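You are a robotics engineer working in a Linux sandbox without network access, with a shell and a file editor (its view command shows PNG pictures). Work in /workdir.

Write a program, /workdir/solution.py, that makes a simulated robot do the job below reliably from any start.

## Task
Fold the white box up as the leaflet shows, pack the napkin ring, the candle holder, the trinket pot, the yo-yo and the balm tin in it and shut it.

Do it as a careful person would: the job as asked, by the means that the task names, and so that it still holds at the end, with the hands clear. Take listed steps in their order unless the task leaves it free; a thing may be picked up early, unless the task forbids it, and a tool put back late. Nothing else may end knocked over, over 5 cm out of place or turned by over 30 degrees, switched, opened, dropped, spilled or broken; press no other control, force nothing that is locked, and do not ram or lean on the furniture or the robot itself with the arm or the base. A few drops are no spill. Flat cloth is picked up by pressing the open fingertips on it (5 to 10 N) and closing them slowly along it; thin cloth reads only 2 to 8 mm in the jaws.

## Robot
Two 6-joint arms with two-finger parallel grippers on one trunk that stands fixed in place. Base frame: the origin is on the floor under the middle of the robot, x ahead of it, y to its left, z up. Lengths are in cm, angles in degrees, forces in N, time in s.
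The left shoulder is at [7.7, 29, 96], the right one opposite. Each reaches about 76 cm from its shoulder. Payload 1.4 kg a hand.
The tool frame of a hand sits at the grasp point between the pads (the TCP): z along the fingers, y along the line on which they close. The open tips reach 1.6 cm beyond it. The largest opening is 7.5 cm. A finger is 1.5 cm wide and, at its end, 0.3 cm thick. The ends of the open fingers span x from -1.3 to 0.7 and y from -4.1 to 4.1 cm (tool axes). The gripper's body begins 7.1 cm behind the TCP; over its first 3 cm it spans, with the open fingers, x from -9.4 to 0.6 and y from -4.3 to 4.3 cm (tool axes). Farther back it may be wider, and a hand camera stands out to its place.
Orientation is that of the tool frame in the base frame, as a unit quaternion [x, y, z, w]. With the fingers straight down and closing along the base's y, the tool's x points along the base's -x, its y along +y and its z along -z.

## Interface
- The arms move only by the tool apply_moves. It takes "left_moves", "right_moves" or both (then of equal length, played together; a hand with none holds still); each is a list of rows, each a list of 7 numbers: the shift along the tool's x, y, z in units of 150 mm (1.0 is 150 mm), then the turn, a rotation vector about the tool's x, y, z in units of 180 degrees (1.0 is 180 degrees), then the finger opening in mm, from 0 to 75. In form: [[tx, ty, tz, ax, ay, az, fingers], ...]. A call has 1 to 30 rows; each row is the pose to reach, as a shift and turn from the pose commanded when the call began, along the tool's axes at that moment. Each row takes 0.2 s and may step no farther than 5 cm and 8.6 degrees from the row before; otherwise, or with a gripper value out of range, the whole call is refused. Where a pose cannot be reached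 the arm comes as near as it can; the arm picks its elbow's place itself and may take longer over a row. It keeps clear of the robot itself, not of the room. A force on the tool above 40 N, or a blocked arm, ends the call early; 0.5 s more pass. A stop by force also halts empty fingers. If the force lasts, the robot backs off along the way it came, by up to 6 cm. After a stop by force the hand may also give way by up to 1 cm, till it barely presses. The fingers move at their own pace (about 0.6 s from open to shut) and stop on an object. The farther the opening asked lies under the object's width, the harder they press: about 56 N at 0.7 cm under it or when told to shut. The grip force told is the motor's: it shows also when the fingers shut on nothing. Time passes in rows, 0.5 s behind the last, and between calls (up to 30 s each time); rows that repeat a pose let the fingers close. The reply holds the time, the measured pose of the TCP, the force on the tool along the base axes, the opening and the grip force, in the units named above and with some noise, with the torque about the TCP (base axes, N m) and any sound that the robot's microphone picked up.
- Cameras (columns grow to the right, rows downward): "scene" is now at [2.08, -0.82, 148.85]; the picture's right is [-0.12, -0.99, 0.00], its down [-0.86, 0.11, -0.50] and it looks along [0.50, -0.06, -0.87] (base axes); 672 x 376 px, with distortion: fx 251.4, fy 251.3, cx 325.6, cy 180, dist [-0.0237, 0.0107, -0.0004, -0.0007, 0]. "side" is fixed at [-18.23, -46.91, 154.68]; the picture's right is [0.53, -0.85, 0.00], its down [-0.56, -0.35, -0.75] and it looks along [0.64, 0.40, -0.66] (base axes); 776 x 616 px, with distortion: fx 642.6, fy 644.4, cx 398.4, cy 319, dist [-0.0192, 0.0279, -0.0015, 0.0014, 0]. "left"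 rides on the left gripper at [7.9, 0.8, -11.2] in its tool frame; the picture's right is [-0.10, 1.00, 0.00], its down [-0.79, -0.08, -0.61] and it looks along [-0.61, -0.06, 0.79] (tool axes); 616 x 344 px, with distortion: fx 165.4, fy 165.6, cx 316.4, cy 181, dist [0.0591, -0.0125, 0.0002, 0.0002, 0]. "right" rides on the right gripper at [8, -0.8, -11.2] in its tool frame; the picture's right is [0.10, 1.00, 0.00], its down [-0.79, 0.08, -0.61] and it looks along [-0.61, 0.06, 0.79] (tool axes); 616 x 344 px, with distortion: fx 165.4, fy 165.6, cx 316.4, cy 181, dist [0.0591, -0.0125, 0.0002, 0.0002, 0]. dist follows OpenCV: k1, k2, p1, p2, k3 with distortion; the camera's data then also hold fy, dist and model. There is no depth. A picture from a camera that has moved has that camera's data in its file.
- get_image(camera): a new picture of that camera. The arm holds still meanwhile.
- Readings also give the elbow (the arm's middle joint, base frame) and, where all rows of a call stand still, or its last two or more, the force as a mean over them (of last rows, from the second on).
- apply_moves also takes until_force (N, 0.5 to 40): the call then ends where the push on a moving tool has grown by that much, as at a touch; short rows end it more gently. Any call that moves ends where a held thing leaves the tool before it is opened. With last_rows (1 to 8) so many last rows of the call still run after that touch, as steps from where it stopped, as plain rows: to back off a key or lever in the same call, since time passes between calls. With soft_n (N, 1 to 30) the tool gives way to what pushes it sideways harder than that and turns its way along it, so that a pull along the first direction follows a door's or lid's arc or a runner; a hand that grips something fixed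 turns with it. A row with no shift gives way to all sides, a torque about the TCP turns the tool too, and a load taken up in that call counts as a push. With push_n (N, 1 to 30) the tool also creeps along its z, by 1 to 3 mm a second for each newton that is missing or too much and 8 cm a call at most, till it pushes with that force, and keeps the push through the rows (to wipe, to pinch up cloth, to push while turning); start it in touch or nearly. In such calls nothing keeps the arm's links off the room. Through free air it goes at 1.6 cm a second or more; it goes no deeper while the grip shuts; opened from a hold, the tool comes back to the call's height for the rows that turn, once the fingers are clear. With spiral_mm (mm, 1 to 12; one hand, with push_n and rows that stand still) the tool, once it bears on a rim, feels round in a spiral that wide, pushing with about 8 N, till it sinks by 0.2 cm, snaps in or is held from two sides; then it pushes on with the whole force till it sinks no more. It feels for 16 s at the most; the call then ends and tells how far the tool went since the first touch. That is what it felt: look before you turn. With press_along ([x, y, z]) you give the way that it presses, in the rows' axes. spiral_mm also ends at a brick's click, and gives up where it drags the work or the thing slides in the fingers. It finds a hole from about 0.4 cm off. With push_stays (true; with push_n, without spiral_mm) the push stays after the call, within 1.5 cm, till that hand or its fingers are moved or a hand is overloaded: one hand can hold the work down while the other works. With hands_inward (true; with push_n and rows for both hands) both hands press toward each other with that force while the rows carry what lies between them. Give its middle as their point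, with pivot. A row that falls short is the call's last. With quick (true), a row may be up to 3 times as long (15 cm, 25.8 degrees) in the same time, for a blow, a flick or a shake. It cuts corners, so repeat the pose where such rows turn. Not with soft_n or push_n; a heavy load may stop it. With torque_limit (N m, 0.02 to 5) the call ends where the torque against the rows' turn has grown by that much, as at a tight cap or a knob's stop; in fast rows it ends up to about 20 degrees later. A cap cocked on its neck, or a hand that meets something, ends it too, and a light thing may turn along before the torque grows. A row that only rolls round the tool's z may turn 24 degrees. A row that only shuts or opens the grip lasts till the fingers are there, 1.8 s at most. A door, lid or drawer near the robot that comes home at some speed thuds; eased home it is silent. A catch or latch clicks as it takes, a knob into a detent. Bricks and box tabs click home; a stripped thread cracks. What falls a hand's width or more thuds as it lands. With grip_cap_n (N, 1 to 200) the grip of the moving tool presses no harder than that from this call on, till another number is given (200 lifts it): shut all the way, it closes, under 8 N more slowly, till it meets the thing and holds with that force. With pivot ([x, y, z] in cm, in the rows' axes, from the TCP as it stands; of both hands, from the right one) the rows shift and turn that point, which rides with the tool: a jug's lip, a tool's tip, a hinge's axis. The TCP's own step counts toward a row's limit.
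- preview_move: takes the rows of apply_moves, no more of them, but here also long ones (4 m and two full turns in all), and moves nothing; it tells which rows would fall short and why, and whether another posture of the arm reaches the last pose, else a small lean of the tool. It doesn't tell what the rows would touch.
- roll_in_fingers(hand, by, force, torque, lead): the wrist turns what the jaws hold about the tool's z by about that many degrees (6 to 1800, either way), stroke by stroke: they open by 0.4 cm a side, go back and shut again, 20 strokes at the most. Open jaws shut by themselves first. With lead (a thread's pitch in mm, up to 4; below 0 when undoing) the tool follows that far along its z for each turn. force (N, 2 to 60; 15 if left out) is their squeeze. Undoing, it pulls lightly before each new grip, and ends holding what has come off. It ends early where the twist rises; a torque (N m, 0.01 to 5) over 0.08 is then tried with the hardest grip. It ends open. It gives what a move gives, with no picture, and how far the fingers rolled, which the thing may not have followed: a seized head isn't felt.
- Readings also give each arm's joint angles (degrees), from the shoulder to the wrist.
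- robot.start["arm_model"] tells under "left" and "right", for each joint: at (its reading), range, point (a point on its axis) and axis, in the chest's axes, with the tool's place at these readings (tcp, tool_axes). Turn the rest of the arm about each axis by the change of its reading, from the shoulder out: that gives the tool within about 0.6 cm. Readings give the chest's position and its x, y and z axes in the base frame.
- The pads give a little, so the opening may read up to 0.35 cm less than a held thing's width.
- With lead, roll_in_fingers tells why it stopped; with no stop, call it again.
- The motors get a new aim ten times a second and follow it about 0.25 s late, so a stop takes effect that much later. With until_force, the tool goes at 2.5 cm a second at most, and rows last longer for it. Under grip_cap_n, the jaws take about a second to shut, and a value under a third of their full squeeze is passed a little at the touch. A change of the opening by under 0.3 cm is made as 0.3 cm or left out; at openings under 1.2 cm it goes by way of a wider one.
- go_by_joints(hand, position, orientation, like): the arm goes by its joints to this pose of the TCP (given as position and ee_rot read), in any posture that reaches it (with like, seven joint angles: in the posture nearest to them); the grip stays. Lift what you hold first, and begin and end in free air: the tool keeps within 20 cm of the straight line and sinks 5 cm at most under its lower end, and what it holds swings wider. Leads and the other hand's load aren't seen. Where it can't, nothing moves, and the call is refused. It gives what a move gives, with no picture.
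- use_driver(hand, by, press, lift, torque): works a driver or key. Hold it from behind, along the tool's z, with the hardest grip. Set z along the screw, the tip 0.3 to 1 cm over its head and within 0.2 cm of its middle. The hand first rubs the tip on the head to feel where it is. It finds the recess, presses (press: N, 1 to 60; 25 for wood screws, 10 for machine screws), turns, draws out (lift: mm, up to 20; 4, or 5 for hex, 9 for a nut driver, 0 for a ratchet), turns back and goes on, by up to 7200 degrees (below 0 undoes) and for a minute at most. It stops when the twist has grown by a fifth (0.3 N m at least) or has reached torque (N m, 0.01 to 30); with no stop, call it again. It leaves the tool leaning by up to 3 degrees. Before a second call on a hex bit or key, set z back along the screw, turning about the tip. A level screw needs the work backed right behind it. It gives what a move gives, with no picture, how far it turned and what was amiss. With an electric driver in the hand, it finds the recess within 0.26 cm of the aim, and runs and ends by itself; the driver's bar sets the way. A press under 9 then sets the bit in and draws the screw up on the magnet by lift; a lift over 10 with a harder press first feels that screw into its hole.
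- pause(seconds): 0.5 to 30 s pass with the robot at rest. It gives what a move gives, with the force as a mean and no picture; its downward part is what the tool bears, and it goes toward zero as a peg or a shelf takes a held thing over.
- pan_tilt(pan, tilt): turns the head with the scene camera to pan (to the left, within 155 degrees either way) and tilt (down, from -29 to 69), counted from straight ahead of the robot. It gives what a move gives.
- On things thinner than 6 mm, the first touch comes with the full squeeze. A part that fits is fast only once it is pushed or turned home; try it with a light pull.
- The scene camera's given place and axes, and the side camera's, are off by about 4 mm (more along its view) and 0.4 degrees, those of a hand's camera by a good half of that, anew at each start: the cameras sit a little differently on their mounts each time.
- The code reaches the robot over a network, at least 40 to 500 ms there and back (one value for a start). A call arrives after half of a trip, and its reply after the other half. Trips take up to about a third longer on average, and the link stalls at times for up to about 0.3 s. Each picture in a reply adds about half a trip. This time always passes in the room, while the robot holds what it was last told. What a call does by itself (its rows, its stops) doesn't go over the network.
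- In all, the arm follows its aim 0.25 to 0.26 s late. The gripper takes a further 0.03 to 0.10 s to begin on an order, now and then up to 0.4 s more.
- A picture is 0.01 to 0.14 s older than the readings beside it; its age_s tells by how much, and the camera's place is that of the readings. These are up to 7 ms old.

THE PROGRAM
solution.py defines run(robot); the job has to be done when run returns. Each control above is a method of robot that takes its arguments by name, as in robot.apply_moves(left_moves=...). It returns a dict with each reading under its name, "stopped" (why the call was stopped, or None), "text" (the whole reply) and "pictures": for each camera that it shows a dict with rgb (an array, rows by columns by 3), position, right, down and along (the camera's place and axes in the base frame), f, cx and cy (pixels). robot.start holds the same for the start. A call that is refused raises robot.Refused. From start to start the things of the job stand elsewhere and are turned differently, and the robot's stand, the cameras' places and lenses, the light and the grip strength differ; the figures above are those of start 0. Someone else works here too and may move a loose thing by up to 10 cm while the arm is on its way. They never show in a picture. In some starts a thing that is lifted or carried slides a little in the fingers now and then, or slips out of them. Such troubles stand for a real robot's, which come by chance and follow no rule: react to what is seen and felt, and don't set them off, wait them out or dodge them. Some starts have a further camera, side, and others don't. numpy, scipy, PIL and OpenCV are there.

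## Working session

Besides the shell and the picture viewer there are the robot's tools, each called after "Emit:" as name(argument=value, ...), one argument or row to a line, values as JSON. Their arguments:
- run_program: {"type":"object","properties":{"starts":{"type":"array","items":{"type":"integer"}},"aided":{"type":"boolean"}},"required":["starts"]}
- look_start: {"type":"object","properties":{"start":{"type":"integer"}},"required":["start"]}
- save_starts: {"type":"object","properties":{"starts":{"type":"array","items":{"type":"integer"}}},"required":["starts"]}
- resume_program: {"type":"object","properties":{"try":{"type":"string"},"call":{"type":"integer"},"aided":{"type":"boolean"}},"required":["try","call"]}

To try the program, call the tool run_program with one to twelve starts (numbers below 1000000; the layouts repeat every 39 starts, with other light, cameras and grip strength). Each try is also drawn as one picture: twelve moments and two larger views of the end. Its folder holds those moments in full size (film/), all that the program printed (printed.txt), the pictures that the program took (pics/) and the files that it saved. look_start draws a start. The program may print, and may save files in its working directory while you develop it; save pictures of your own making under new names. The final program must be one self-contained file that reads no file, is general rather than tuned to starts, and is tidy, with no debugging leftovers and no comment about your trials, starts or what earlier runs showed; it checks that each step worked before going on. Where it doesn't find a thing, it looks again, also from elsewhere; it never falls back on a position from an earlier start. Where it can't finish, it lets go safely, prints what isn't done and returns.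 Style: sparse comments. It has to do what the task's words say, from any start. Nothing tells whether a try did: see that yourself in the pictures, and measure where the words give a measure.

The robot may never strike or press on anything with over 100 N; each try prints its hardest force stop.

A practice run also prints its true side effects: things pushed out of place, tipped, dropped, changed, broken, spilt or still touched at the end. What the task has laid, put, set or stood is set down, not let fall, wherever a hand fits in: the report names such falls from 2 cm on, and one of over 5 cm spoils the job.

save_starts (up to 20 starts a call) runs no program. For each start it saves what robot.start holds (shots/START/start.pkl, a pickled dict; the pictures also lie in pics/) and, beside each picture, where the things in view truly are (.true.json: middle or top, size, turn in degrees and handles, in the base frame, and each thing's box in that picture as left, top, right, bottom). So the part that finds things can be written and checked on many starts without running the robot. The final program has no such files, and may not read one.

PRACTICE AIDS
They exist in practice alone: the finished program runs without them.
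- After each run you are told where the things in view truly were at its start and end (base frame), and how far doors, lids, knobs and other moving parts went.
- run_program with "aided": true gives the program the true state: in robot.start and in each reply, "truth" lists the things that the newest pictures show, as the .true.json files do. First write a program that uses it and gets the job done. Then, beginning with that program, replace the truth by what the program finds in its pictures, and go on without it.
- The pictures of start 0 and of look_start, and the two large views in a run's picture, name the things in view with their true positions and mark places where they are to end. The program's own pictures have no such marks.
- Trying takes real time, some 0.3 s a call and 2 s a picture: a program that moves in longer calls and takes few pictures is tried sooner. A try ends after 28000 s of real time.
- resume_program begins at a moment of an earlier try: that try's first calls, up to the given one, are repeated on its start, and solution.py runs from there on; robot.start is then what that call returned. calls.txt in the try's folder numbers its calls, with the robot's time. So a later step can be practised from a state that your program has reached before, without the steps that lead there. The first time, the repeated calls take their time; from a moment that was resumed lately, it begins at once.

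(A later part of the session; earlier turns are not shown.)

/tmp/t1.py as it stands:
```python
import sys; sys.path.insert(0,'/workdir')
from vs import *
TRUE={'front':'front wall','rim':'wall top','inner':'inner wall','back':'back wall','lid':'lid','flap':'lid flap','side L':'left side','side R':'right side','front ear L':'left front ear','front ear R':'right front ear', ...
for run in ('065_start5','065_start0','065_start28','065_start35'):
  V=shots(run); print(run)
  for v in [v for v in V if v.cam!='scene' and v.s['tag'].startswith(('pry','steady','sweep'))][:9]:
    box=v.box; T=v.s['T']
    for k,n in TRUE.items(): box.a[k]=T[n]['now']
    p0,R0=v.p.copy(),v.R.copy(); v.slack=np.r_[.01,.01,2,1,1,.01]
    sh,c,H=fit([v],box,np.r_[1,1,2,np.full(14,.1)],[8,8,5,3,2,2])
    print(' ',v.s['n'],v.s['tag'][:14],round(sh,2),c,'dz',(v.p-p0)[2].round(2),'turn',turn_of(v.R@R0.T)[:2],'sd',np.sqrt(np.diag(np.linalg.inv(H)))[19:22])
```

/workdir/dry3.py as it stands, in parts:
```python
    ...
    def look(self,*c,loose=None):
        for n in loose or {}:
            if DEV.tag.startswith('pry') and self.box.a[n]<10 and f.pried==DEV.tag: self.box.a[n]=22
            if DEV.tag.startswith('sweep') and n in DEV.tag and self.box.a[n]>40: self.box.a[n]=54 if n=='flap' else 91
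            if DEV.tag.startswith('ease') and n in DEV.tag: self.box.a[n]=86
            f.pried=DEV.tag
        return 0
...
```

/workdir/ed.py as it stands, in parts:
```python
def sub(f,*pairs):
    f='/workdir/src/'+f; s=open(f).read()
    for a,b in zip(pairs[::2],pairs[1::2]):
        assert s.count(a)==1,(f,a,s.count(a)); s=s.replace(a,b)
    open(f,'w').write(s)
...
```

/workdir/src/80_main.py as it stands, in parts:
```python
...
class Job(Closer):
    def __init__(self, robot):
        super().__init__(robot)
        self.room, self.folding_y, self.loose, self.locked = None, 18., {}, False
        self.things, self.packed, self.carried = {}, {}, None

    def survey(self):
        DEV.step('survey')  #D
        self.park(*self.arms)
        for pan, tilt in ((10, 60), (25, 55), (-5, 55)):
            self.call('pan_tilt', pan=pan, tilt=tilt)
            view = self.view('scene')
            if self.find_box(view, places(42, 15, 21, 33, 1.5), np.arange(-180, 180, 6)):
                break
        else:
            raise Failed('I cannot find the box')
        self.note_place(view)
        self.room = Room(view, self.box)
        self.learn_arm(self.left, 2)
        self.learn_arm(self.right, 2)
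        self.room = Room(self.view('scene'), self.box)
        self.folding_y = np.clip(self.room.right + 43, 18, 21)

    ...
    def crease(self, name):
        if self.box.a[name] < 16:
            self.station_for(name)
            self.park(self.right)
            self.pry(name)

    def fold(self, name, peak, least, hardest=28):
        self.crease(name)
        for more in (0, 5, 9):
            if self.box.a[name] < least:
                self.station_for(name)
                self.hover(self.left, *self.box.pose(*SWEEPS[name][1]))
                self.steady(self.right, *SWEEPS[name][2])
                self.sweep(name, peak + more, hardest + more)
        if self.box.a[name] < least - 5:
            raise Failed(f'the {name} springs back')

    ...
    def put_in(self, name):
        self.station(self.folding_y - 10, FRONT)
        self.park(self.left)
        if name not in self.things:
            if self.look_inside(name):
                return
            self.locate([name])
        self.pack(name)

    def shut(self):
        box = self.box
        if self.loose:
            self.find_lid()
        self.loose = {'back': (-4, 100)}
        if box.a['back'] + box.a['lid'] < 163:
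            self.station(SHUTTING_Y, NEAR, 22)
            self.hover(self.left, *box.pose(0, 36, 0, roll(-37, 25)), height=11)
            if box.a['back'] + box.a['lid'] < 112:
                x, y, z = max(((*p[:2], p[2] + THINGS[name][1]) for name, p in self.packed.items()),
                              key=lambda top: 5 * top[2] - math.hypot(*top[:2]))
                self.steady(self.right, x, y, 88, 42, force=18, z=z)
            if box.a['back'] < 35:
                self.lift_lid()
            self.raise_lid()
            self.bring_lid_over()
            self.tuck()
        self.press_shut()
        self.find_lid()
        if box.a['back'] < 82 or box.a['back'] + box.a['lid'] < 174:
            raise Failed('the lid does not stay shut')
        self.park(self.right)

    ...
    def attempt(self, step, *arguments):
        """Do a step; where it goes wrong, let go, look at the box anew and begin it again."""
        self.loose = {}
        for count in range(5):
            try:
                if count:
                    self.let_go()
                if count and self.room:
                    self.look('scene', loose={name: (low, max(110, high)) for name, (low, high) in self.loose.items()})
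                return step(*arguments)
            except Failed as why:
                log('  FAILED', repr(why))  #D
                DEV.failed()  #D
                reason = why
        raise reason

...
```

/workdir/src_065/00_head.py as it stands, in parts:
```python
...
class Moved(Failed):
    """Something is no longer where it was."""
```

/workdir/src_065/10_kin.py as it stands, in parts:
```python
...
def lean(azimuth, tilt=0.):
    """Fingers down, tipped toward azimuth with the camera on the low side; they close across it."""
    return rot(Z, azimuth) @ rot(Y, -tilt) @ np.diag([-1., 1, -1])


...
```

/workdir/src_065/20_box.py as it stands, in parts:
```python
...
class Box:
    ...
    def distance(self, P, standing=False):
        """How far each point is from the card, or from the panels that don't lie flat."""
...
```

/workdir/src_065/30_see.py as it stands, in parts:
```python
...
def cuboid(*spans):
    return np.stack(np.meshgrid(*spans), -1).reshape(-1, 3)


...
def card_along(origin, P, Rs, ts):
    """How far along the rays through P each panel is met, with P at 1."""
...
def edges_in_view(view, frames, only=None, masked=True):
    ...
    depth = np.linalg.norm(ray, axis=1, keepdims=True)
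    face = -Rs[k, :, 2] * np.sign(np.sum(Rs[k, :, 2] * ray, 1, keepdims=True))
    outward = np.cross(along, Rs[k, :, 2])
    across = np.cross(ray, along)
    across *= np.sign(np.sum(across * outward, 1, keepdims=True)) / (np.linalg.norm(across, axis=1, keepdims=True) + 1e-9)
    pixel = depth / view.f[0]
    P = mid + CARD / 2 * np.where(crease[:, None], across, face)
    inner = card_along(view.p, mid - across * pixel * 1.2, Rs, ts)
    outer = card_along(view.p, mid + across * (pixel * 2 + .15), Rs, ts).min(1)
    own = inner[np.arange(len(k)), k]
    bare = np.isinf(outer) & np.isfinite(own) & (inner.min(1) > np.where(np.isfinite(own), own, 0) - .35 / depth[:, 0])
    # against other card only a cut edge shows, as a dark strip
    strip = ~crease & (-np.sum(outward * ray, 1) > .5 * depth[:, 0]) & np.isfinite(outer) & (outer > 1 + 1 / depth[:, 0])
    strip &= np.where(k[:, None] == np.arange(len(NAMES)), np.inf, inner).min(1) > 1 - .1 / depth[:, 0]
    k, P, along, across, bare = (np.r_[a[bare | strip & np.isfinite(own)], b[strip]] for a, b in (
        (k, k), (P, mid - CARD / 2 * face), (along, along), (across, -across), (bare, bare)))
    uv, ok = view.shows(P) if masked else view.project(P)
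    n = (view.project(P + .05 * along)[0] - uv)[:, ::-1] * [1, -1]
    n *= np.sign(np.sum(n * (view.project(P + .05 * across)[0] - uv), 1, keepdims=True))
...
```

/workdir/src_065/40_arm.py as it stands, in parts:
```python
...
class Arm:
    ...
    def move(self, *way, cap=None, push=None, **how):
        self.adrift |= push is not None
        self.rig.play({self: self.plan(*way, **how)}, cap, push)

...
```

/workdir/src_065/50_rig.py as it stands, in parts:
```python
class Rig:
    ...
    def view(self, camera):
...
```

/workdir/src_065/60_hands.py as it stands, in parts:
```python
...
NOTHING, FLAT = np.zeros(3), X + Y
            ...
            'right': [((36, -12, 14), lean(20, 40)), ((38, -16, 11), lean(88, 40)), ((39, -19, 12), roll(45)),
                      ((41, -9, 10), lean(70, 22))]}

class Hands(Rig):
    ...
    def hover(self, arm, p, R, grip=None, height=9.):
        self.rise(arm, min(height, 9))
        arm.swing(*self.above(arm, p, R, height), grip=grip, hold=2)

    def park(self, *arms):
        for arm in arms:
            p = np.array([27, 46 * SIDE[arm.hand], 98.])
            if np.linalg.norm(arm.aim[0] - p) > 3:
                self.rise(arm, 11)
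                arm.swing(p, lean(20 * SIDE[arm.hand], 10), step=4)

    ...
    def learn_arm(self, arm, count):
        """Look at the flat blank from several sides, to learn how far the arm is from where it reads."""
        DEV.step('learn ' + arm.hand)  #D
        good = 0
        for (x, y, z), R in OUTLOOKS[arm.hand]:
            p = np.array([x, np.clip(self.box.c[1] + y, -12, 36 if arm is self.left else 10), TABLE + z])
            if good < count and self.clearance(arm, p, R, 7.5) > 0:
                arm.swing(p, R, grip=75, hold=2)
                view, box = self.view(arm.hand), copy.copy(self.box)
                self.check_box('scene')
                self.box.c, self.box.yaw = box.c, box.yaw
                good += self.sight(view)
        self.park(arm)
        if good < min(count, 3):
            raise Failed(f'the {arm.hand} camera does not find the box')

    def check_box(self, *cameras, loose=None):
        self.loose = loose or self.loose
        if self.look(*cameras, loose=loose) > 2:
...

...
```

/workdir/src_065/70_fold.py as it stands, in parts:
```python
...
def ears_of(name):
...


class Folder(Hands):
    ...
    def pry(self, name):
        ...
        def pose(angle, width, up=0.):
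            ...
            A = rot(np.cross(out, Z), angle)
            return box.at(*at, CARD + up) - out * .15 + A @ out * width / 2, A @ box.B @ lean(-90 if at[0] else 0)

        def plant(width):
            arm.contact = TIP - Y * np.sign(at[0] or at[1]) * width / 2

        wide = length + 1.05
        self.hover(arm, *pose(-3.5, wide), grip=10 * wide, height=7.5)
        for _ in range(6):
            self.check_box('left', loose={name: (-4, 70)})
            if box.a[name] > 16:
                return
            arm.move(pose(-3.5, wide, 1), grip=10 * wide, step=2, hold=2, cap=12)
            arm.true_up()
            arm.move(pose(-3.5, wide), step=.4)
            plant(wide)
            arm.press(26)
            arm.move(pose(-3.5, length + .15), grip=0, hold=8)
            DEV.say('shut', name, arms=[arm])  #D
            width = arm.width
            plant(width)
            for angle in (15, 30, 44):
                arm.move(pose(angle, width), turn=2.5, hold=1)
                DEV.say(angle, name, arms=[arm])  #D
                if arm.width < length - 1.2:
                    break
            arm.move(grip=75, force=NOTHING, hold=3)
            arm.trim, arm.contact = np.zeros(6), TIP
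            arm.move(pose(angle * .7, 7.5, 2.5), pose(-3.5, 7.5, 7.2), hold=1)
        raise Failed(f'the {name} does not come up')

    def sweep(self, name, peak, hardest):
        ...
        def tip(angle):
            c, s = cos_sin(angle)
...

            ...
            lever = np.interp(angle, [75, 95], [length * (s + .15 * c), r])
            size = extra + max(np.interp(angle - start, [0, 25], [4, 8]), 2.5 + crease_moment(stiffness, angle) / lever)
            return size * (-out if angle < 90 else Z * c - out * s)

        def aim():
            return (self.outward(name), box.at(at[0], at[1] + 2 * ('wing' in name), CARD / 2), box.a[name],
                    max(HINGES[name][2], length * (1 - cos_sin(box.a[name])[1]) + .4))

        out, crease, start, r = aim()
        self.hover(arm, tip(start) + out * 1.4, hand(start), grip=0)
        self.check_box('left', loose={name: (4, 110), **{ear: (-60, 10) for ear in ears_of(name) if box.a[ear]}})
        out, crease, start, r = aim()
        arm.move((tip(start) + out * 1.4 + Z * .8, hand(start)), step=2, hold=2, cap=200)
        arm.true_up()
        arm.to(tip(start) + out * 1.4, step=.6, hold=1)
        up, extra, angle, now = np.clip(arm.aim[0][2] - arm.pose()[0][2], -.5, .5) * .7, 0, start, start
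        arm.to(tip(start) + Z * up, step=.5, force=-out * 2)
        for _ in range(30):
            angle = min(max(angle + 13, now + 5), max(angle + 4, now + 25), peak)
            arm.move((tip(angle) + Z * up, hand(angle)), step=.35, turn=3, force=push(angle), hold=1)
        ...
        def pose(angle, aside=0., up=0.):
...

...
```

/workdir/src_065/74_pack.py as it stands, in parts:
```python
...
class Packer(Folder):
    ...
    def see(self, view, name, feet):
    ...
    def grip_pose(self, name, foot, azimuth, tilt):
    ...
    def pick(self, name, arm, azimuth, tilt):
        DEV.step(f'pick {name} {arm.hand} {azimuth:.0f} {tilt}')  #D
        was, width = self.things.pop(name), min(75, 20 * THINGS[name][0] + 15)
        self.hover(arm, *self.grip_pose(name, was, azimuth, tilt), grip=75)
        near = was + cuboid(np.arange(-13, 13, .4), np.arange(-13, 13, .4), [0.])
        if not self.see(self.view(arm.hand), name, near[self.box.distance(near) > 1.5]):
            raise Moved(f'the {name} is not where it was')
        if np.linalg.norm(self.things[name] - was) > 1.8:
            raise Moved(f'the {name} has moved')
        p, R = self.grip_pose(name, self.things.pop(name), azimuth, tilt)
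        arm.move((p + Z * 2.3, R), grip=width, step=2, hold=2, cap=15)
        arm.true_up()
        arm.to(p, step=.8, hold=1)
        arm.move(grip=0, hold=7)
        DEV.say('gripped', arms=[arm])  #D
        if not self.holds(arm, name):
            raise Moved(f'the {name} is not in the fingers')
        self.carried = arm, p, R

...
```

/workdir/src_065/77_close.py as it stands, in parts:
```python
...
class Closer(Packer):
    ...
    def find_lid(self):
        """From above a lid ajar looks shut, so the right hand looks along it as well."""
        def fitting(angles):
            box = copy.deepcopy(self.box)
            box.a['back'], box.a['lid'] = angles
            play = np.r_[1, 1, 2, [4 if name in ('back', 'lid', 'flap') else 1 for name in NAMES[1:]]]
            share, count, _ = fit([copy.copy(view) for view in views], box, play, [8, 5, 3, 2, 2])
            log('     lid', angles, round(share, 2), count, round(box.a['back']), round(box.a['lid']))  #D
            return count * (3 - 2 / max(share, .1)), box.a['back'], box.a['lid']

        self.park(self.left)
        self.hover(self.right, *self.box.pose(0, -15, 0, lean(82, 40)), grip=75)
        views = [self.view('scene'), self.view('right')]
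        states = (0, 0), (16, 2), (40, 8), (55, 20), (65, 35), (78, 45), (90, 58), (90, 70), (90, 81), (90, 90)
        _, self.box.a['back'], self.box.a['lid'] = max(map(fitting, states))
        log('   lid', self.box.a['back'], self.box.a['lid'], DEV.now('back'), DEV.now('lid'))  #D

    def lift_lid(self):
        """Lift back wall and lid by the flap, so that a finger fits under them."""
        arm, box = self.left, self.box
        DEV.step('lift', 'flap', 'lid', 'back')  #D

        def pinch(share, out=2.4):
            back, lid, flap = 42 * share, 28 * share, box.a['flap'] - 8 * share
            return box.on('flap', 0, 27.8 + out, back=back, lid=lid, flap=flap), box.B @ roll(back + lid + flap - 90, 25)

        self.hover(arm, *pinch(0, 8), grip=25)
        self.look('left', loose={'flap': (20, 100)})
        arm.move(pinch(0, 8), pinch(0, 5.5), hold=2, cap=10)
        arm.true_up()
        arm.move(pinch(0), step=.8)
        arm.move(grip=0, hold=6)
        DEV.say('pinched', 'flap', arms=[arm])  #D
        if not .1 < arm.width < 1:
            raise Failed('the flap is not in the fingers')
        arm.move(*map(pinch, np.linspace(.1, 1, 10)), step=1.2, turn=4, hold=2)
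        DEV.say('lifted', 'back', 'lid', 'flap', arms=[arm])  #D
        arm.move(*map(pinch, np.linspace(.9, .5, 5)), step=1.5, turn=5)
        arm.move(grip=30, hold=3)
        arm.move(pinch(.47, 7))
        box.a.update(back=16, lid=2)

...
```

```bash
cd /workdir && python3 - <<'EOF'
from ed import *
sub('30_see.py',"""    outer = card_along(view.p, mid + across * (pixel * 2 + .15), Rs, ts).min(1)
""","""    outer = card_along(view.p, mid + across * (pixel * 2 + .15), Rs, ts).min(1)
    outer[crease] = np.minimum(outer[crease], card_along(view.p, (mid + across * .3)[crease], Rs, ts).min(1))
""")
sub('70_fold.py',"""        for _ in range(6):
            self.check_box('left', loose={name: (-4, 70)})
            if box.a[name] > 16:
""","""        for tried in range(7):
            self.check_box('left', loose={name: (-4, 70)})
            if tried and box.a[name] > 16:
""","""                if arm.width < length - 1.2:
                    break
""","""                if arm.width < length - 1.2:
                    arm.move(pose(angle, width, 1), force=NOTHING, hold=1)
                    break
""","""        out, crease, start, r = aim()
        arm.move((tip(start) + out * 1.4 + Z * .8""","""        out, crease, start, r = aim()
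        if start < 8:
            return
        arm.move((tip(start) + out * 1.4 + Z * .8""",
"loose={name: (4, 110), **{ear: (-60, 10) for ear in ears_of(name) if box.a[ear]}})","loose={name: (0, 110), **{ear: (-60, 10) for ear in ears_of(name) if box.a[ear] < -8}})")
sub('77_close.py',"self.look('left', loose={'flap': (20, 100)})","self.look('left', loose={'flap': (box.a['flap'] - 14, box.a['flap'] + 14)})",
"lean(82, 40)), grip=75)","lean(82, 40)), grip=0)",
"""        self.park(self.left)
        self.hover(self.right, *self.box.pose(0, -15""","""        self.park(self.left)
        self.hover(self.right, *self.box.pose(0, -15""",
"""            return count * (3 - 2 / max(share, .1)), box.a['back'], box.a['lid']
""","""            return count * (3 - 2 / max(share, .1)), box
""","""        _, self.box.a['back'], self.box.a['lid'] = max(map(fitting, states))
""","""        merit, box = max(map(fitting, states), key=lambda result: result[0])
        if merit < 40:
            self.look('scene', loose={'back': (-4, 100)})
            raise Moved('the box has moved')
        self.box.c, self.box.yaw = box.c, box.yaw
        self.box.a.update(back=box.a['back'], lid=box.a['lid'])
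""")
sub('80_main.py',"""        self.crease(name)
        for more in (0, 5, 9):
            if self.box.a[name] < least:
""","""        for more in (0, 4, 7, 9):
            if self.box.a[name] < least:
                self.crease(name)
""","if self.box.a[name] < 16:","if self.box.a[name] < 14:",
"""        if self.loose:
            self.find_lid()
        self.loose = {'back': (-4, 100)}
""","""        if self.lid_touched:
            self.find_lid()
""","""            if box.a['back'] < 35:
""","""            self.lid_touched = True
            if box.a['back'] < 35:
""","if count and self.room:","if count and self.room and not self.lid_touched:",
"""        self.room, self.folding_y, self.loose, self.locked = None, 18., {}, False
""","""        self.room, self.folding_y, self.loose = None, 18., {}
        self.locked = self.lid_touched = False
""","""        self.learn_arm(self.left, 2)
        self.learn_arm(self.right, 2)
""","""        self.learn_arm(self.left, 4)
        self.learn_arm(self.right, 5)
""")
sub('60_hands.py',"((41, -9, 10), lean(70, 22))]}","((41, -9, 10), lean(70, 22)), ((29, -12, 12), lean(25, -33))]}",
"if good < min(count, 3):","if good < 2:")
sub('74_pack.py',"""        self.hover(arm, *self.grip_pose(name, was, azimuth, tilt), grip=75)
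        near = was + cuboid(np.arange(-13, 13, .4), np.arange(-13, 13, .4), [0.])
        if not self.see(self.view(arm.hand), name, near[self.box.distance(near) > 1.5]):
            raise Moved(f'the {name} is not where it was')
        if np.linalg.norm(self.things[name] - was) > 1.8:
            raise Moved(f'the {name} has moved')
""","""        near = was + cuboid(np.arange(-13, 13, .4), np.arange(-13, 13, .4), [0.])
        for far in (3.5, 1.5):
            self.hover(arm, *self.grip_pose(name, was, azimuth, tilt), grip=75)
            if not self.see(self.view(arm.hand), name, near[self.box.distance(near) > 1.5]):
                raise Moved(f'the {name} is not where it was')
            off, was = np.linalg.norm(self.things[name] - was), self.things[name]
            if off > far:
                raise Moved(f'the {name} has moved')
            if off < 1.5:
                break
""")
EOF
./build.sh; grep -h 'right .* err\|left .* err' runs/065_start{21,0,4,35}/log.txt | grep -v look | cut -c1-75 | head -24; ONLY=learn python3 dry3.py 15 21 36 4; python3 /tmp/t1.py >/dev/null
```

```text
   #22 right napkin ring [ 22.64 -16.6   74.  ] 0.58 err [ 0.34 -0.3 ] in b
   #34 right balm tin [35.2  -8.64 74.  ] 0.95 err [ 1.   -0.04] in box [-1
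   #46 right candle holder [21.58 -6.72 74.  ] 0.70 err [0.08 0.08] in box 
   #58 right trinket pot [20.24  2.98 74.  ] 0.81 err [ 0.44 -0.02] in box 
   #464 right balm tin [ 36.3  -10.86  74.  ] 0.92 err [ 0.7  -0.26] in box
   #479 right yo-yo [ 50.56 -11.26  74.  ] 0.77 err [ 0.46 -0.76] in box [ 
   #494 right candle holder [29.02 -8.14 74.  ] 0.74 err [ 0.82 -0.04] in b
   #509 right napkin ring [ 28.7  -16.36  74.  ] 0.57 err [ 0.5  -0.46] in 
   #524 right trinket pot [ 36.64 -20.2   74.  ] 0.69 err [ 0.14 -0.7 ] in 
   #22 right napkin ring [34.72 -6.36 74.  ] 0.73 err [0.02 0.04] in box [ 
   #34 right trinket pot [59.1 -0.7 74. ] 0.80 err [0.1 0.5] in box [ 21.85
   #384 right balm tin [ 64.3  -10.14  74.  ] 0.86 err [0.3  1.16] in box [
   #399 right yo-yo [ 56.86 -10.06  74.  ] 0.77 err [0.06 0.84] in box [ 17
   #414 right candle holder [ 42.7  -18.54  74.  ] 0.69 err [0.3  0.56] in 
   #429 right napkin ring [35.36 -9.22 74.  ] 0.76 err [0.06 0.18] in box [
   #444 right trinket pot [48.36 -7.64 74.  ] 0.81 err [-0.24  0.46] in box
   #22 right yo-yo [39.38  2.46 74.  ] 0.85 err [-0.52  0.06] in box [-17.4
   #35 right trinket pot [31.06  4.56 74.  ] 0.79 err [-0.54 -0.14] in box 
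   #409 right balm tin [29.38 -9.04 74.  ] 0.88 err [-0.22  0.16] in box [ 
   #424 right yo-yo [40.62 -6.02 74.  ] 0.90 err [-0.38 -0.02] in box [  1.
   #439 right candle holder [54.96 -9.46 74.  ] 0.79 err [-0.24  0.14] in b
   #454 right napkin ring [ 41.46 -13.86  74.  ] 0.62 err [-0.44 -0.06] in 
   #469 right trinket pot [48.46 -4.28 74.  ] 0.80 err [-0.74 -0.18] in box
   #22 right trinket pot [32.46 -0.36 74.  ] 0.80 err [-0.34 -0.16] in box 
15 dry ok, t= 1196 shifts 3 drags 9
21 dry ok, t= 1020 shifts 4 drags 2   FAILED Failed('I cannot get the trinket pot out of the way')
36 dry ok, t= 976 shifts 3 drags 1
4 dry ok, t= 956 shifts 2 drags 1
```

```bash
cd /workdir && ls && wc -l src/*.py && cat build.sh
```

```text
an1.py
an10.py
an11.py
an12.py
an2.py
an3.py
an4.py
an5.py
an6.py
an7.py
an8.py
an9.py
arm.py
bot.py
bound.pkl
box.py
build.sh
cal.pkl
cals.py
cam.py
col.py
crop.py
dry.py
dry2.py
dry3.py
e1.py
e10.py
e11.py
e12.py
e13.py
e2.py
e20.py
e21.py
e22.py
e23.py
e24.py
e25.py
e26.py
e3.py
e4.py
e5.py
e6.py
e7.py
e8.py
e9.py
ed.py
flatfit.py
geo.py
harness.py
head.py
kin.py
last.sh
lay.py
layouts.pkl
lib0.py
mk.sh
model.py
mont.py
ov.sh
pics
prim.py
rep.py
runs
s1.py
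s2.py
sec.sh
see.py
shots
solution.py
src
src_054
src_055
src_065
start0
t1.py
t2.py
tp.py
tq.py
tr.py
v
vs.py
vt.py
x1.py
x2.py
x3.py
x4.py
   33 src/00_head.py
   78 src/10_kin.py
   84 src/20_box.py
  271 src/30_see.py
   79 src/35_room.py
  128 src/40_arm.py
  153 src/50_rig.py
  224 src/60_hands.py
  253 src/70_fold.py
  165 src/74_pack.py
  145 src/77_close.py
  210 src/80_main.py
   51 src/99_dev.py
 1874 total
#!/bin/bash
# build.sh [extra.py|-] [try tapeidx]   dev build;  build.sh final
cd /workdir
if [ "$1" = final ]; then cat src/[0-8]*.py | grep -v '#D$' > solution.py; exit; fi
cat src/[0-8]*.py > solution.py
if [ -n "$1" ] && [ "$1" != - ]; then cat $1 >> solution.py; fi
if [ -n "$2" ]; then echo "RESUME=('$2',$3)" >> solution.py; else echo "RESUME=None" >> solution.py; fi
cat src/99_dev.py >> solution.py
```

```bash
cd /workdir && cat src/00_head.py src/20_box.py src/99_dev.py src/80_main.py
```

```text
"""Fold the white mailer box, pack five round things in it and shut it.

Lengths are in cm, angles in degrees, forces in N. The box's own frame has y from
the front wall to the lid; L and R in a panel's name mean its -x and +x side.
"""
import contextlib
import copy
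import itertools
import math

import cv2
import numpy as np
from scipy.ndimage import distance_transform_edt, map_coordinates
from scipy.optimize import least_squares
from scipy.spatial import ConvexHull
from scipy.spatial.transform import Rotation as Rot

X, Y, Z = np.eye(3)
TABLE = 74.


class Failed(Exception):
    """A step did not work."""


class Blocked(Failed):
    """An arm was stopped or could not get there."""


class Moved(Failed):
    """Something is no longer where it was."""


# ---------------------------------------------------------------- the box

CARD = .3


def build_panels():
    """name: parent, a point on the crease, the crease's axis, outline in the flat blank."""
    def both(half):
        return half + [(-x, y) for x, y in half[::-1]]

    panels = {
        'floor': (None, (0, 0), X, both([(7.65, -7.9), (7.65, 7.9)])),
        'front': ('floor', (0, -7.9), -X, both([(7.75, -13.02), (7.75, -7.9)])),
        'rim': ('front', (0, -13.02), -X, both([(7.4, -13.69), (7.4, -13.02)])),
        'inner': ('rim', (0, -13.69), -X, both([(2.4, -18.75), (2.6, -19.03), (5.75, -19.03), (5.95, -18.75),
                                                (7.15, -18.75), (7.4, -13.69)])),
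        'back': ('floor', (0, 7.9), X, both([(7.65, 7.9), (7.65, 13.02)])),
        'lid': ('back', (0, 13.02), X, both([(7.2, 13.02), (7.2, 27.8)])),
        'flap': ('lid', (0, 27.8), X, both([(6.85, 27.8), (5.6, 32.05)]))}
    for s, n in ((-1, 'L'), (1, 'R')):
        for name, parent, at, axis, outline in (
                ('side', 'floor', (s * 7.65, 0), -s * Y, [(7.65, -7.57), (12.77, -7.57), (12.77, 7.57), (7.65, 7.57)]),
                ('front ear', 'side ' + n, (0, -7.57), -X,
                 [(7.95, -13.65), (11.6, -13.65), (12.6, -11.7), (12.6, -7.57), (7.95, -7.57)]),
                ('back ear', 'side ' + n, (0, 7.57), X, [(7.95, 7.57), (12.6, 7.57), (12.6, 11.5), (11.6, 13.45), (7.95, 13.45)]),
                ('wing', 'lid', (s * 7.2, 0), -s * Y,
                 [(7.2, 13.7), (8.3, 14.1), (9.6, 15.1), (10.7, 16.6), (11.5, 18.2), (11.5, 25.5), (7.2, 27.2)])):
            panels[f'{name} {n}'] = parent, at, axis, [(s * x, y) for x, y in outline][::s]
    return panels


PANELS = build_panels()
NAMES = list(PANELS)


class Box:
    def __init__(self):
        self.c, self.yaw, self.a = np.array([0, 0, TABLE]), 0., dict.fromkeys(PANELS, 0.)

    @property
    def B(self):
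        return rot(Z, self.yaw)

    def at(self, x, y, z=0.):
        return self.c + self.B @ [x, y, z]

    def pose(self, x, y, z, R):
        return self.at(x, y, z), self.B @ R

    def local(self, p):
        return (p - self.c) @ self.B

    def put(self, x, y, yaw):
        box = copy.copy(self)
        box.c, box.yaw = np.array([x, y, TABLE]), yaw
        return box

    def corners(self):
        return np.array([t + R @ [*p, 0] for name, (R, t) in self.frames().items() if name for p in PANELS[name][3]])

    def frames(self, **angles):
        frames = {None: (self.B, self.c + Z * CARD / 2)}
        for name, (parent, at, axis, _) in PANELS.items():
            R, t = frames[parent]
            A, p = rot(axis, angles.get(name, self.a[name])), np.array([*at, 0.])
            frames[name] = R @ A, t + R @ (p - A @ p)
        return frames

    def on(self, name, x, y, z=0., **angles):
        """Where a point of the flat blank is once the creases are at these angles."""
        R, t = self.frames(**angles)[name]
        return t + R @ [x, y, z]

    def distance(self, P, standing=False):
        """How far each point is from the card, or from the panels that don't lie flat."""
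        frames, least = self.frames(), np.full(len(P), 99.)
        for name, walls in zip(PANELS, PANEL_WALLS):
            R, t = frames[name]
            if not standing or any(abs(self.a[hinge]) > 3 for hinge in lineage(name)):
                Q = (P - t) @ R
                least = np.minimum(least, np.hypot(np.maximum(0, (Q[:, :2] @ walls[:, :2].T + walls[:, 2]).max(1)), Q[:, 2]))
        return least - CARD / 2


import pickle, builtins, time, traceback
np.set_printoptions(precision=2,suppress=True,linewidth=200)
LOG=open('log.txt','w'); DRYRUN='DRY' in globals()
def log(*a): builtins.print(*a,file=LOG,flush=True)
TRUE={'front':'front wall','rim':'wall top','inner':'inner wall','back':'back wall','lid':'lid','flap':'lid flap','side L':'left side','side R':'right side','front ear L':'left front ear','front ear R':'right front ear','back ear L':'left back ear','back ear R':'right back ear','wing L':'left lid wing','wing R':'right lid wing'}
class Dev:
    def __init__(s): s.T={}; s.shots=[]; s.tag=''; s.touch=(); s.n=0; s.rig=None; s.fresh=set()
    def note(s,r):
        for t in r.get('truth') or []: s.T[t['name'].replace('white box ','')]=t; s.fresh.add(t['name'].replace('white box ',''))
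    def keep(s,pic,view,parts): s.shots.append(dict(n=s.n,tag=s.tag,p=view.p,R=view.R,slack=view.slack,told=view.told,box=(s.rig.box.c.copy(),s.rig.box.yaw,dict(s.rig.box.a)),arms=[(a.hand,a.read(),a.error.copy(),a.width) for a in s.rig.arms],T=dict(s.T)))
    def step(s,tag,*touch):
        if tag.startswith(globals().get('STOP','zz')): log('== STOP',s.rig.last['time_s']); raise RuntimeError('stop')
        s.tag=tag; s.touch=touch; log('==',tag,f"#{s.n} t={s.rig.last['time_s']:.0f} real={time.time()-s.t0:.0f}")
    def failed(s):
        s.fails=getattr(s,'fails',0)+1
        if s.fails>globals().get('MAXFAIL',6): raise RuntimeError('too many failures')
    def now(s,n): return s.T.get(TRUE[n],{}).get('now',float('nan'))
    def looked(s,cams,share,count,moved,names):
        b=s.rig.box; t=s.T.get('white box')
        log('  ',f'#{s.n} look',*[c[0] for c in cams],f'{share:.2f}/{count} moved {moved:.2f}',b.c[:2],f'{b.yaw:.1f}',*(['err',b.c[:2]-t['centre'][:2],f"{b.yaw-t['yaw']:.1f}"] if t else []),*[f'| {n} {b.a[n]:.0f} ({s.now(n)})' for n in names])
    def thing(s,name,foot,score,tag):
        b=s.rig.box; t=s.T.get(name); w=s.T.get('white box')
        log('  ',f'#{s.n}',tag,name,foot,f'{score:.2f}',*(['err',foot[:2]-t['centre'][:2],'in box',(np.array(t['centre'])-w['centre'])@rot(Z,w['yaw']),'tilt',t['tilt']] if t and w else []))
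    def say(s,tag,*names,arms=None):
        r=s.rig; log('    ',tag,*[f'{n} {s.now(n)}' for n in names],*[f"| {a.hand[0]} {r.box.local(a.pose()[0])} e{(a.pose()[0]-a.aim[0])@r.box.B} F{r.last[a.hand+'_wrist_force']} w{a.width} {r.last[a.hand+'_finger_force']}" for a in (arms or r.arms)],r.last.get('heard') or '')
DEV=Dev(); DEV.t0=time.time()
_init=Rig.__init__
def _init2(s,robot): DEV.rig=s; _init(s,robot)
Rig.__init__=_init2
class Tape:
    def __init__(s,robot):
        s.r=robot; s.Refused=robot.Refused; s.tape=[]; s.old=[]
        if RESUME: s.old=pickle.load(open(f'/workdir/runs/{RESUME[0]}/tape.pkl','rb'))[:RESUME[1]+1]
        s.start=s.old[0][2] if s.old else robot.start; s.tape.append(('start',{},s.start)); DEV.note(s.start)
    def __getattr__(s,name):
        def call(**kw):
            n=len(s.tape)
            if n<len(s.old):
                assert s.old[n][0]==name,(n,name,s.old[n][0]); r=s.old[n][2]
                for k,v in kw.items():
                    if k.endswith('moves') and (np.shape(v)!=np.shape(s.old[n][1].get(k)) or abs(np.array(v)-s.old[n][1][k]).max()>.004): log('REPLAY DIFFERS',n)
            else: r=getattr(s.r,name)(**kw)
            s.tape.append((name,kw,r)); DEV.n=n; DEV.note(r); return r
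        return call
_run=run
def run(robot):
    t=Tape(robot)
    try: _run(t)
    except Exception: log(traceback.format_exc()); print('CRASH')
    log('END real',round(time.time()-DEV.t0),'cpu',round(time.process_time()))
    if not DRYRUN: pickle.dump(t.tape,open('tape.pkl','wb')); pickle.dump(DEV.shots,open('shots.pkl','wb'))


# ---------------------------------------------------------------- the job

# for work at the box's near side, far side and front: its least x, and its least distance from the leaflet
NEAR, FAR, FRONT = (38.2, 14), (37.4, 16.5), (38.2, 12.5)
SHUTTING_Y = -1.5
# panel: the side of the box that the hands need room on, where the left hand waits, where the right one holds
SWEEPS = {'side L': (NEAR, (-11, 8, 0, lean(-85, 30)), (4, -2, 78, 40)), 'side R': (FAR, (11, 10, 0, lean(-90, 30)), (-3, -2, 80, 38)),
          'wing L': (NEAR, (-11, 28, 0, lean(-85, 30)), (3, 17, 72, 29)), 'wing R': (FAR, (11, 30, 0, lean(-90, 30)), (-4, 16.5, 84, 31)),
          'flap': (NEAR, (0, 36, 0, lean(-45, 25)), (-4, 16.5, 84, 31))}


class Job(Closer):
    def __init__(self, robot):
        super().__init__(robot)
        self.room, self.folding_y, self.loose = None, 18., {}
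        self.locked = self.lid_touched = False
        self.things, self.packed, self.carried = {}, {}, None

    def survey(self):
        DEV.step('survey')  #D
        self.park(*self.arms)
        for pan, tilt in ((10, 60), (25, 55), (-5, 55)):
            self.call('pan_tilt', pan=pan, tilt=tilt)
            view = self.view('scene')
            if self.find_box(view, places(42, 15, 21, 33, 1.5), np.arange(-180, 180, 6)):
                break
        else:
            raise Failed('I cannot find the box')
        self.note_place(view)
        self.room = Room(view, self.box)
        self.learn_arm(self.left, 4)
        self.learn_arm(self.right, 5)
        self.room = Room(self.view('scene'), self.box)
        self.folding_y = np.clip(self.room.right + 43, 18, 21)

    def span(self, y, side):
        """The range of x in which the box leaves the hands room between the robot and the leaflet."""
        leaflet = self.room.far[abs(self.room.ys - y) < 9].min()
        high = min(41, leaflet - side[1])
        return min(side[0], high - 1.6), high

    def station(self, y, side, work_y=0):
        low, high = self.span(y + work_y, side)
        for _ in range(3):
            if low < self.box.c[0] < high and abs(self.box.c[1] - y) < 1.5 and abs(self.box.yaw) < 4:
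                return
            (self.tow if self.locked else self.drag)(max(low + .8, high - 2), y)
        raise Failed('the box does not slide into place')

    def clear_things(self):
        """Get the things out of the blank's way, and to where the right hand can take them."""
        y = self.folding_y
        first, last, _ = self.route(self.span(y, NEAR)[0] + .8, y)

        def clear(feet):
            aside = feet[:, 1] < y - np.interp(feet[:, 0], [26, 28, 39, 42], [27.5, 26.2, 26.2, 24.5])
            return aside & (np.min([box.distance(feet) for box in first + last], 0) > 4.2)

        def anywhere(feet):
            return (self.box.distance(feet) > 4.2) & (np.min([np.linalg.norm(feet - p, axis=1) for p in self.things.values()], 0) > 5)

        self.locate(list(THINGS))
        for _ in range(14):
            amiss = [name for name, foot in sorted(self.things.items(), key=lambda item: item[1][1])
                     if not clear(foot[None] - Y * .7)[0] or not self.best_grip(name, foot, [self.right], [TILTS[name]])]
            if not amiss:
                return
            if not any(self.shift(name, fits) for fits in (clear, anywhere) for name in amiss):
                break
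        raise Failed(f'I cannot get the {amiss[0]} out of the way')

    def lay_out(self):
        self.clear_things()
        self.station(self.folding_y, NEAR)
        self.park(*self.arms)
        self.look('scene')
        self.note_place(self.view('scene'))
        self.learn_arm(self.right, 4)
        self.learn_arm(self.left, 6)

    def station_for(self, name):
        side = FAR if name.endswith('R') else NEAR
        if name == 'flap' or 'wing' in name:
            self.station(SHUTTING_Y, side, 22)
        else:
            self.station(self.folding_y, side)

    def crease(self, name):
        if self.box.a[name] < 14:
            self.station_for(name)
            self.park(self.right)
            self.pry(name)

    def fold(self, name, peak, least, hardest=28):
        for more in (0, 4, 7, 9):
            if self.box.a[name] < least:
                self.crease(name)
                self.station_for(name)
                self.hover(self.left, *self.box.pose(*SWEEPS[name][1]))
                self.steady(self.right, *SWEEPS[name][2])
                self.sweep(name, peak + more, hardest + more)
        if self.box.a[name] < least - 5:
            raise Failed(f'the {name} springs back')

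    def turn_in(self, name):
        for gap in (1.6, 1.3, 1.2):
            if self.box.a[name] < 77:
                self.station_for(name)
                if 'back' in name:
                    self.hover(self.left, *self.box.pose(0, 12, 0, lean(-75, 44)))
                    self.steady(self.right, 0, -5.5, 85, 35)
                else:
                    self.hover(self.right, *self.box.pose(0, -16, 0, lean(90, 44)))
                    self.steady(self.left, 0, 3.7, -88, 31)
                self.fold_ear(self.left if 'back' in name else self.right, name, gap)
        if self.box.a[name] < 70:
            raise Failed(f'the {name} springs back')

    def lock_front(self):
        if not self.locked:
            self.station(self.folding_y, FRONT)
            self.hover(self.right, *self.box.pose(0, -16, 0, lean(90, 44)), height=11)
            self.steady(self.left, 0, 3.7, -88, 31)
            self.look_at_sides()
            self.ease_out('side R')
            self.ease_out('side L')
            self.roll_front()
            self.seat_tabs()

    def put_in(self, name):
        self.station(self.folding_y - 10, FRONT)
        self.park(self.left)
        if name not in self.things:
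            if self.look_inside(name):
                return
            self.locate([name])
        self.pack(name)

    def shut(self):
        box = self.box
        if self.lid_touched:
            self.find_lid()
        if box.a['back'] + box.a['lid'] < 163:
            self.station(SHUTTING_Y, NEAR, 22)
            self.hover(self.left, *box.pose(0, 36, 0, roll(-37, 25)), height=11)
            if box.a['back'] + box.a['lid'] < 112:
                x, y, z = max(((*p[:2], p[2] + THINGS[name][1]) for name, p in self.packed.items()),
                              key=lambda top: 5 * top[2] - math.hypot(*top[:2]))
                self.steady(self.right, x, y, 88, 42, force=18, z=z)
            self.lid_touched = True
            if box.a['back'] < 35:
                self.lift_lid()
            self.raise_lid()
            self.bring_lid_over()
            self.tuck()
        self.press_shut()
        self.find_lid()
        if box.a['back'] < 82 or box.a['back'] + box.a['lid'] < 174:
            raise Failed('the lid does not stay shut')
        self.park(self.right)

    def let_go(self):
        if self.carried:
            (arm, p, R), self.carried = self.carried, None
            self.rise(arm, 8)
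            arm.swing(*self.above(arm, p, R, 8))
            arm.to(p, step=1, hold=2)
        self.withdraw()

    def attempt(self, step, *arguments):
        """Do a step; where it goes wrong, let go, look at the box anew and begin it again."""
        self.loose = {}
        for count in range(5):
            try:
                if count:
                    self.let_go()
                if count and self.room and not self.lid_touched:
                    self.look('scene', loose={name: (low, max(110, high)) for name, (low, high) in self.loose.items()})
                return step(*arguments)
            except Failed as why:
                log('  FAILED', repr(why))  #D
                DEV.failed()  #D
                reason = why
        raise reason

    def run(self):
        steps = [('find the box', self.survey), ('lay the blank out', self.lay_out)]
        steps += [(f'crease the {name}', self.crease, name) for name in ('inner', 'side R', 'side L')]
        steps += [(f'fold up the {name}', self.fold, name, 159, 82, 20) for name in ('side L', 'side R')]
        steps += [(f'turn in the {name}', self.turn_in, name) for name in EAR_AZIMUTHS]
        steps += [('lock the front wall', self.lock_front)]
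        steps += [(f'pack the {name}', self.put_in, name) for name in THINGS]
        steps += [(f'crease the {name}', self.crease, name) for name in ('flap', 'wing R', 'wing L')]
        steps += [(f'fold in the {name}', self.fold, name, 174, 88) for name in ('wing L', 'wing R')]
        steps += [('fold in the flap', self.fold, 'flap', 100, 42), ('shut the lid', self.shut)]
        for k, (_, step, *arguments) in enumerate(steps):
            try:
                self.attempt(step, *arguments)
            except Failed as why:
                print(f'Stopped because {why}. Not done: ' + '; '.join(text for text, *_ in steps[k:]))
                with contextlib.suppress(Failed):
                    self.let_go()
                return
        print('The box is folded, packed and shut.')


def run(robot):
    Job(robot).run()
```

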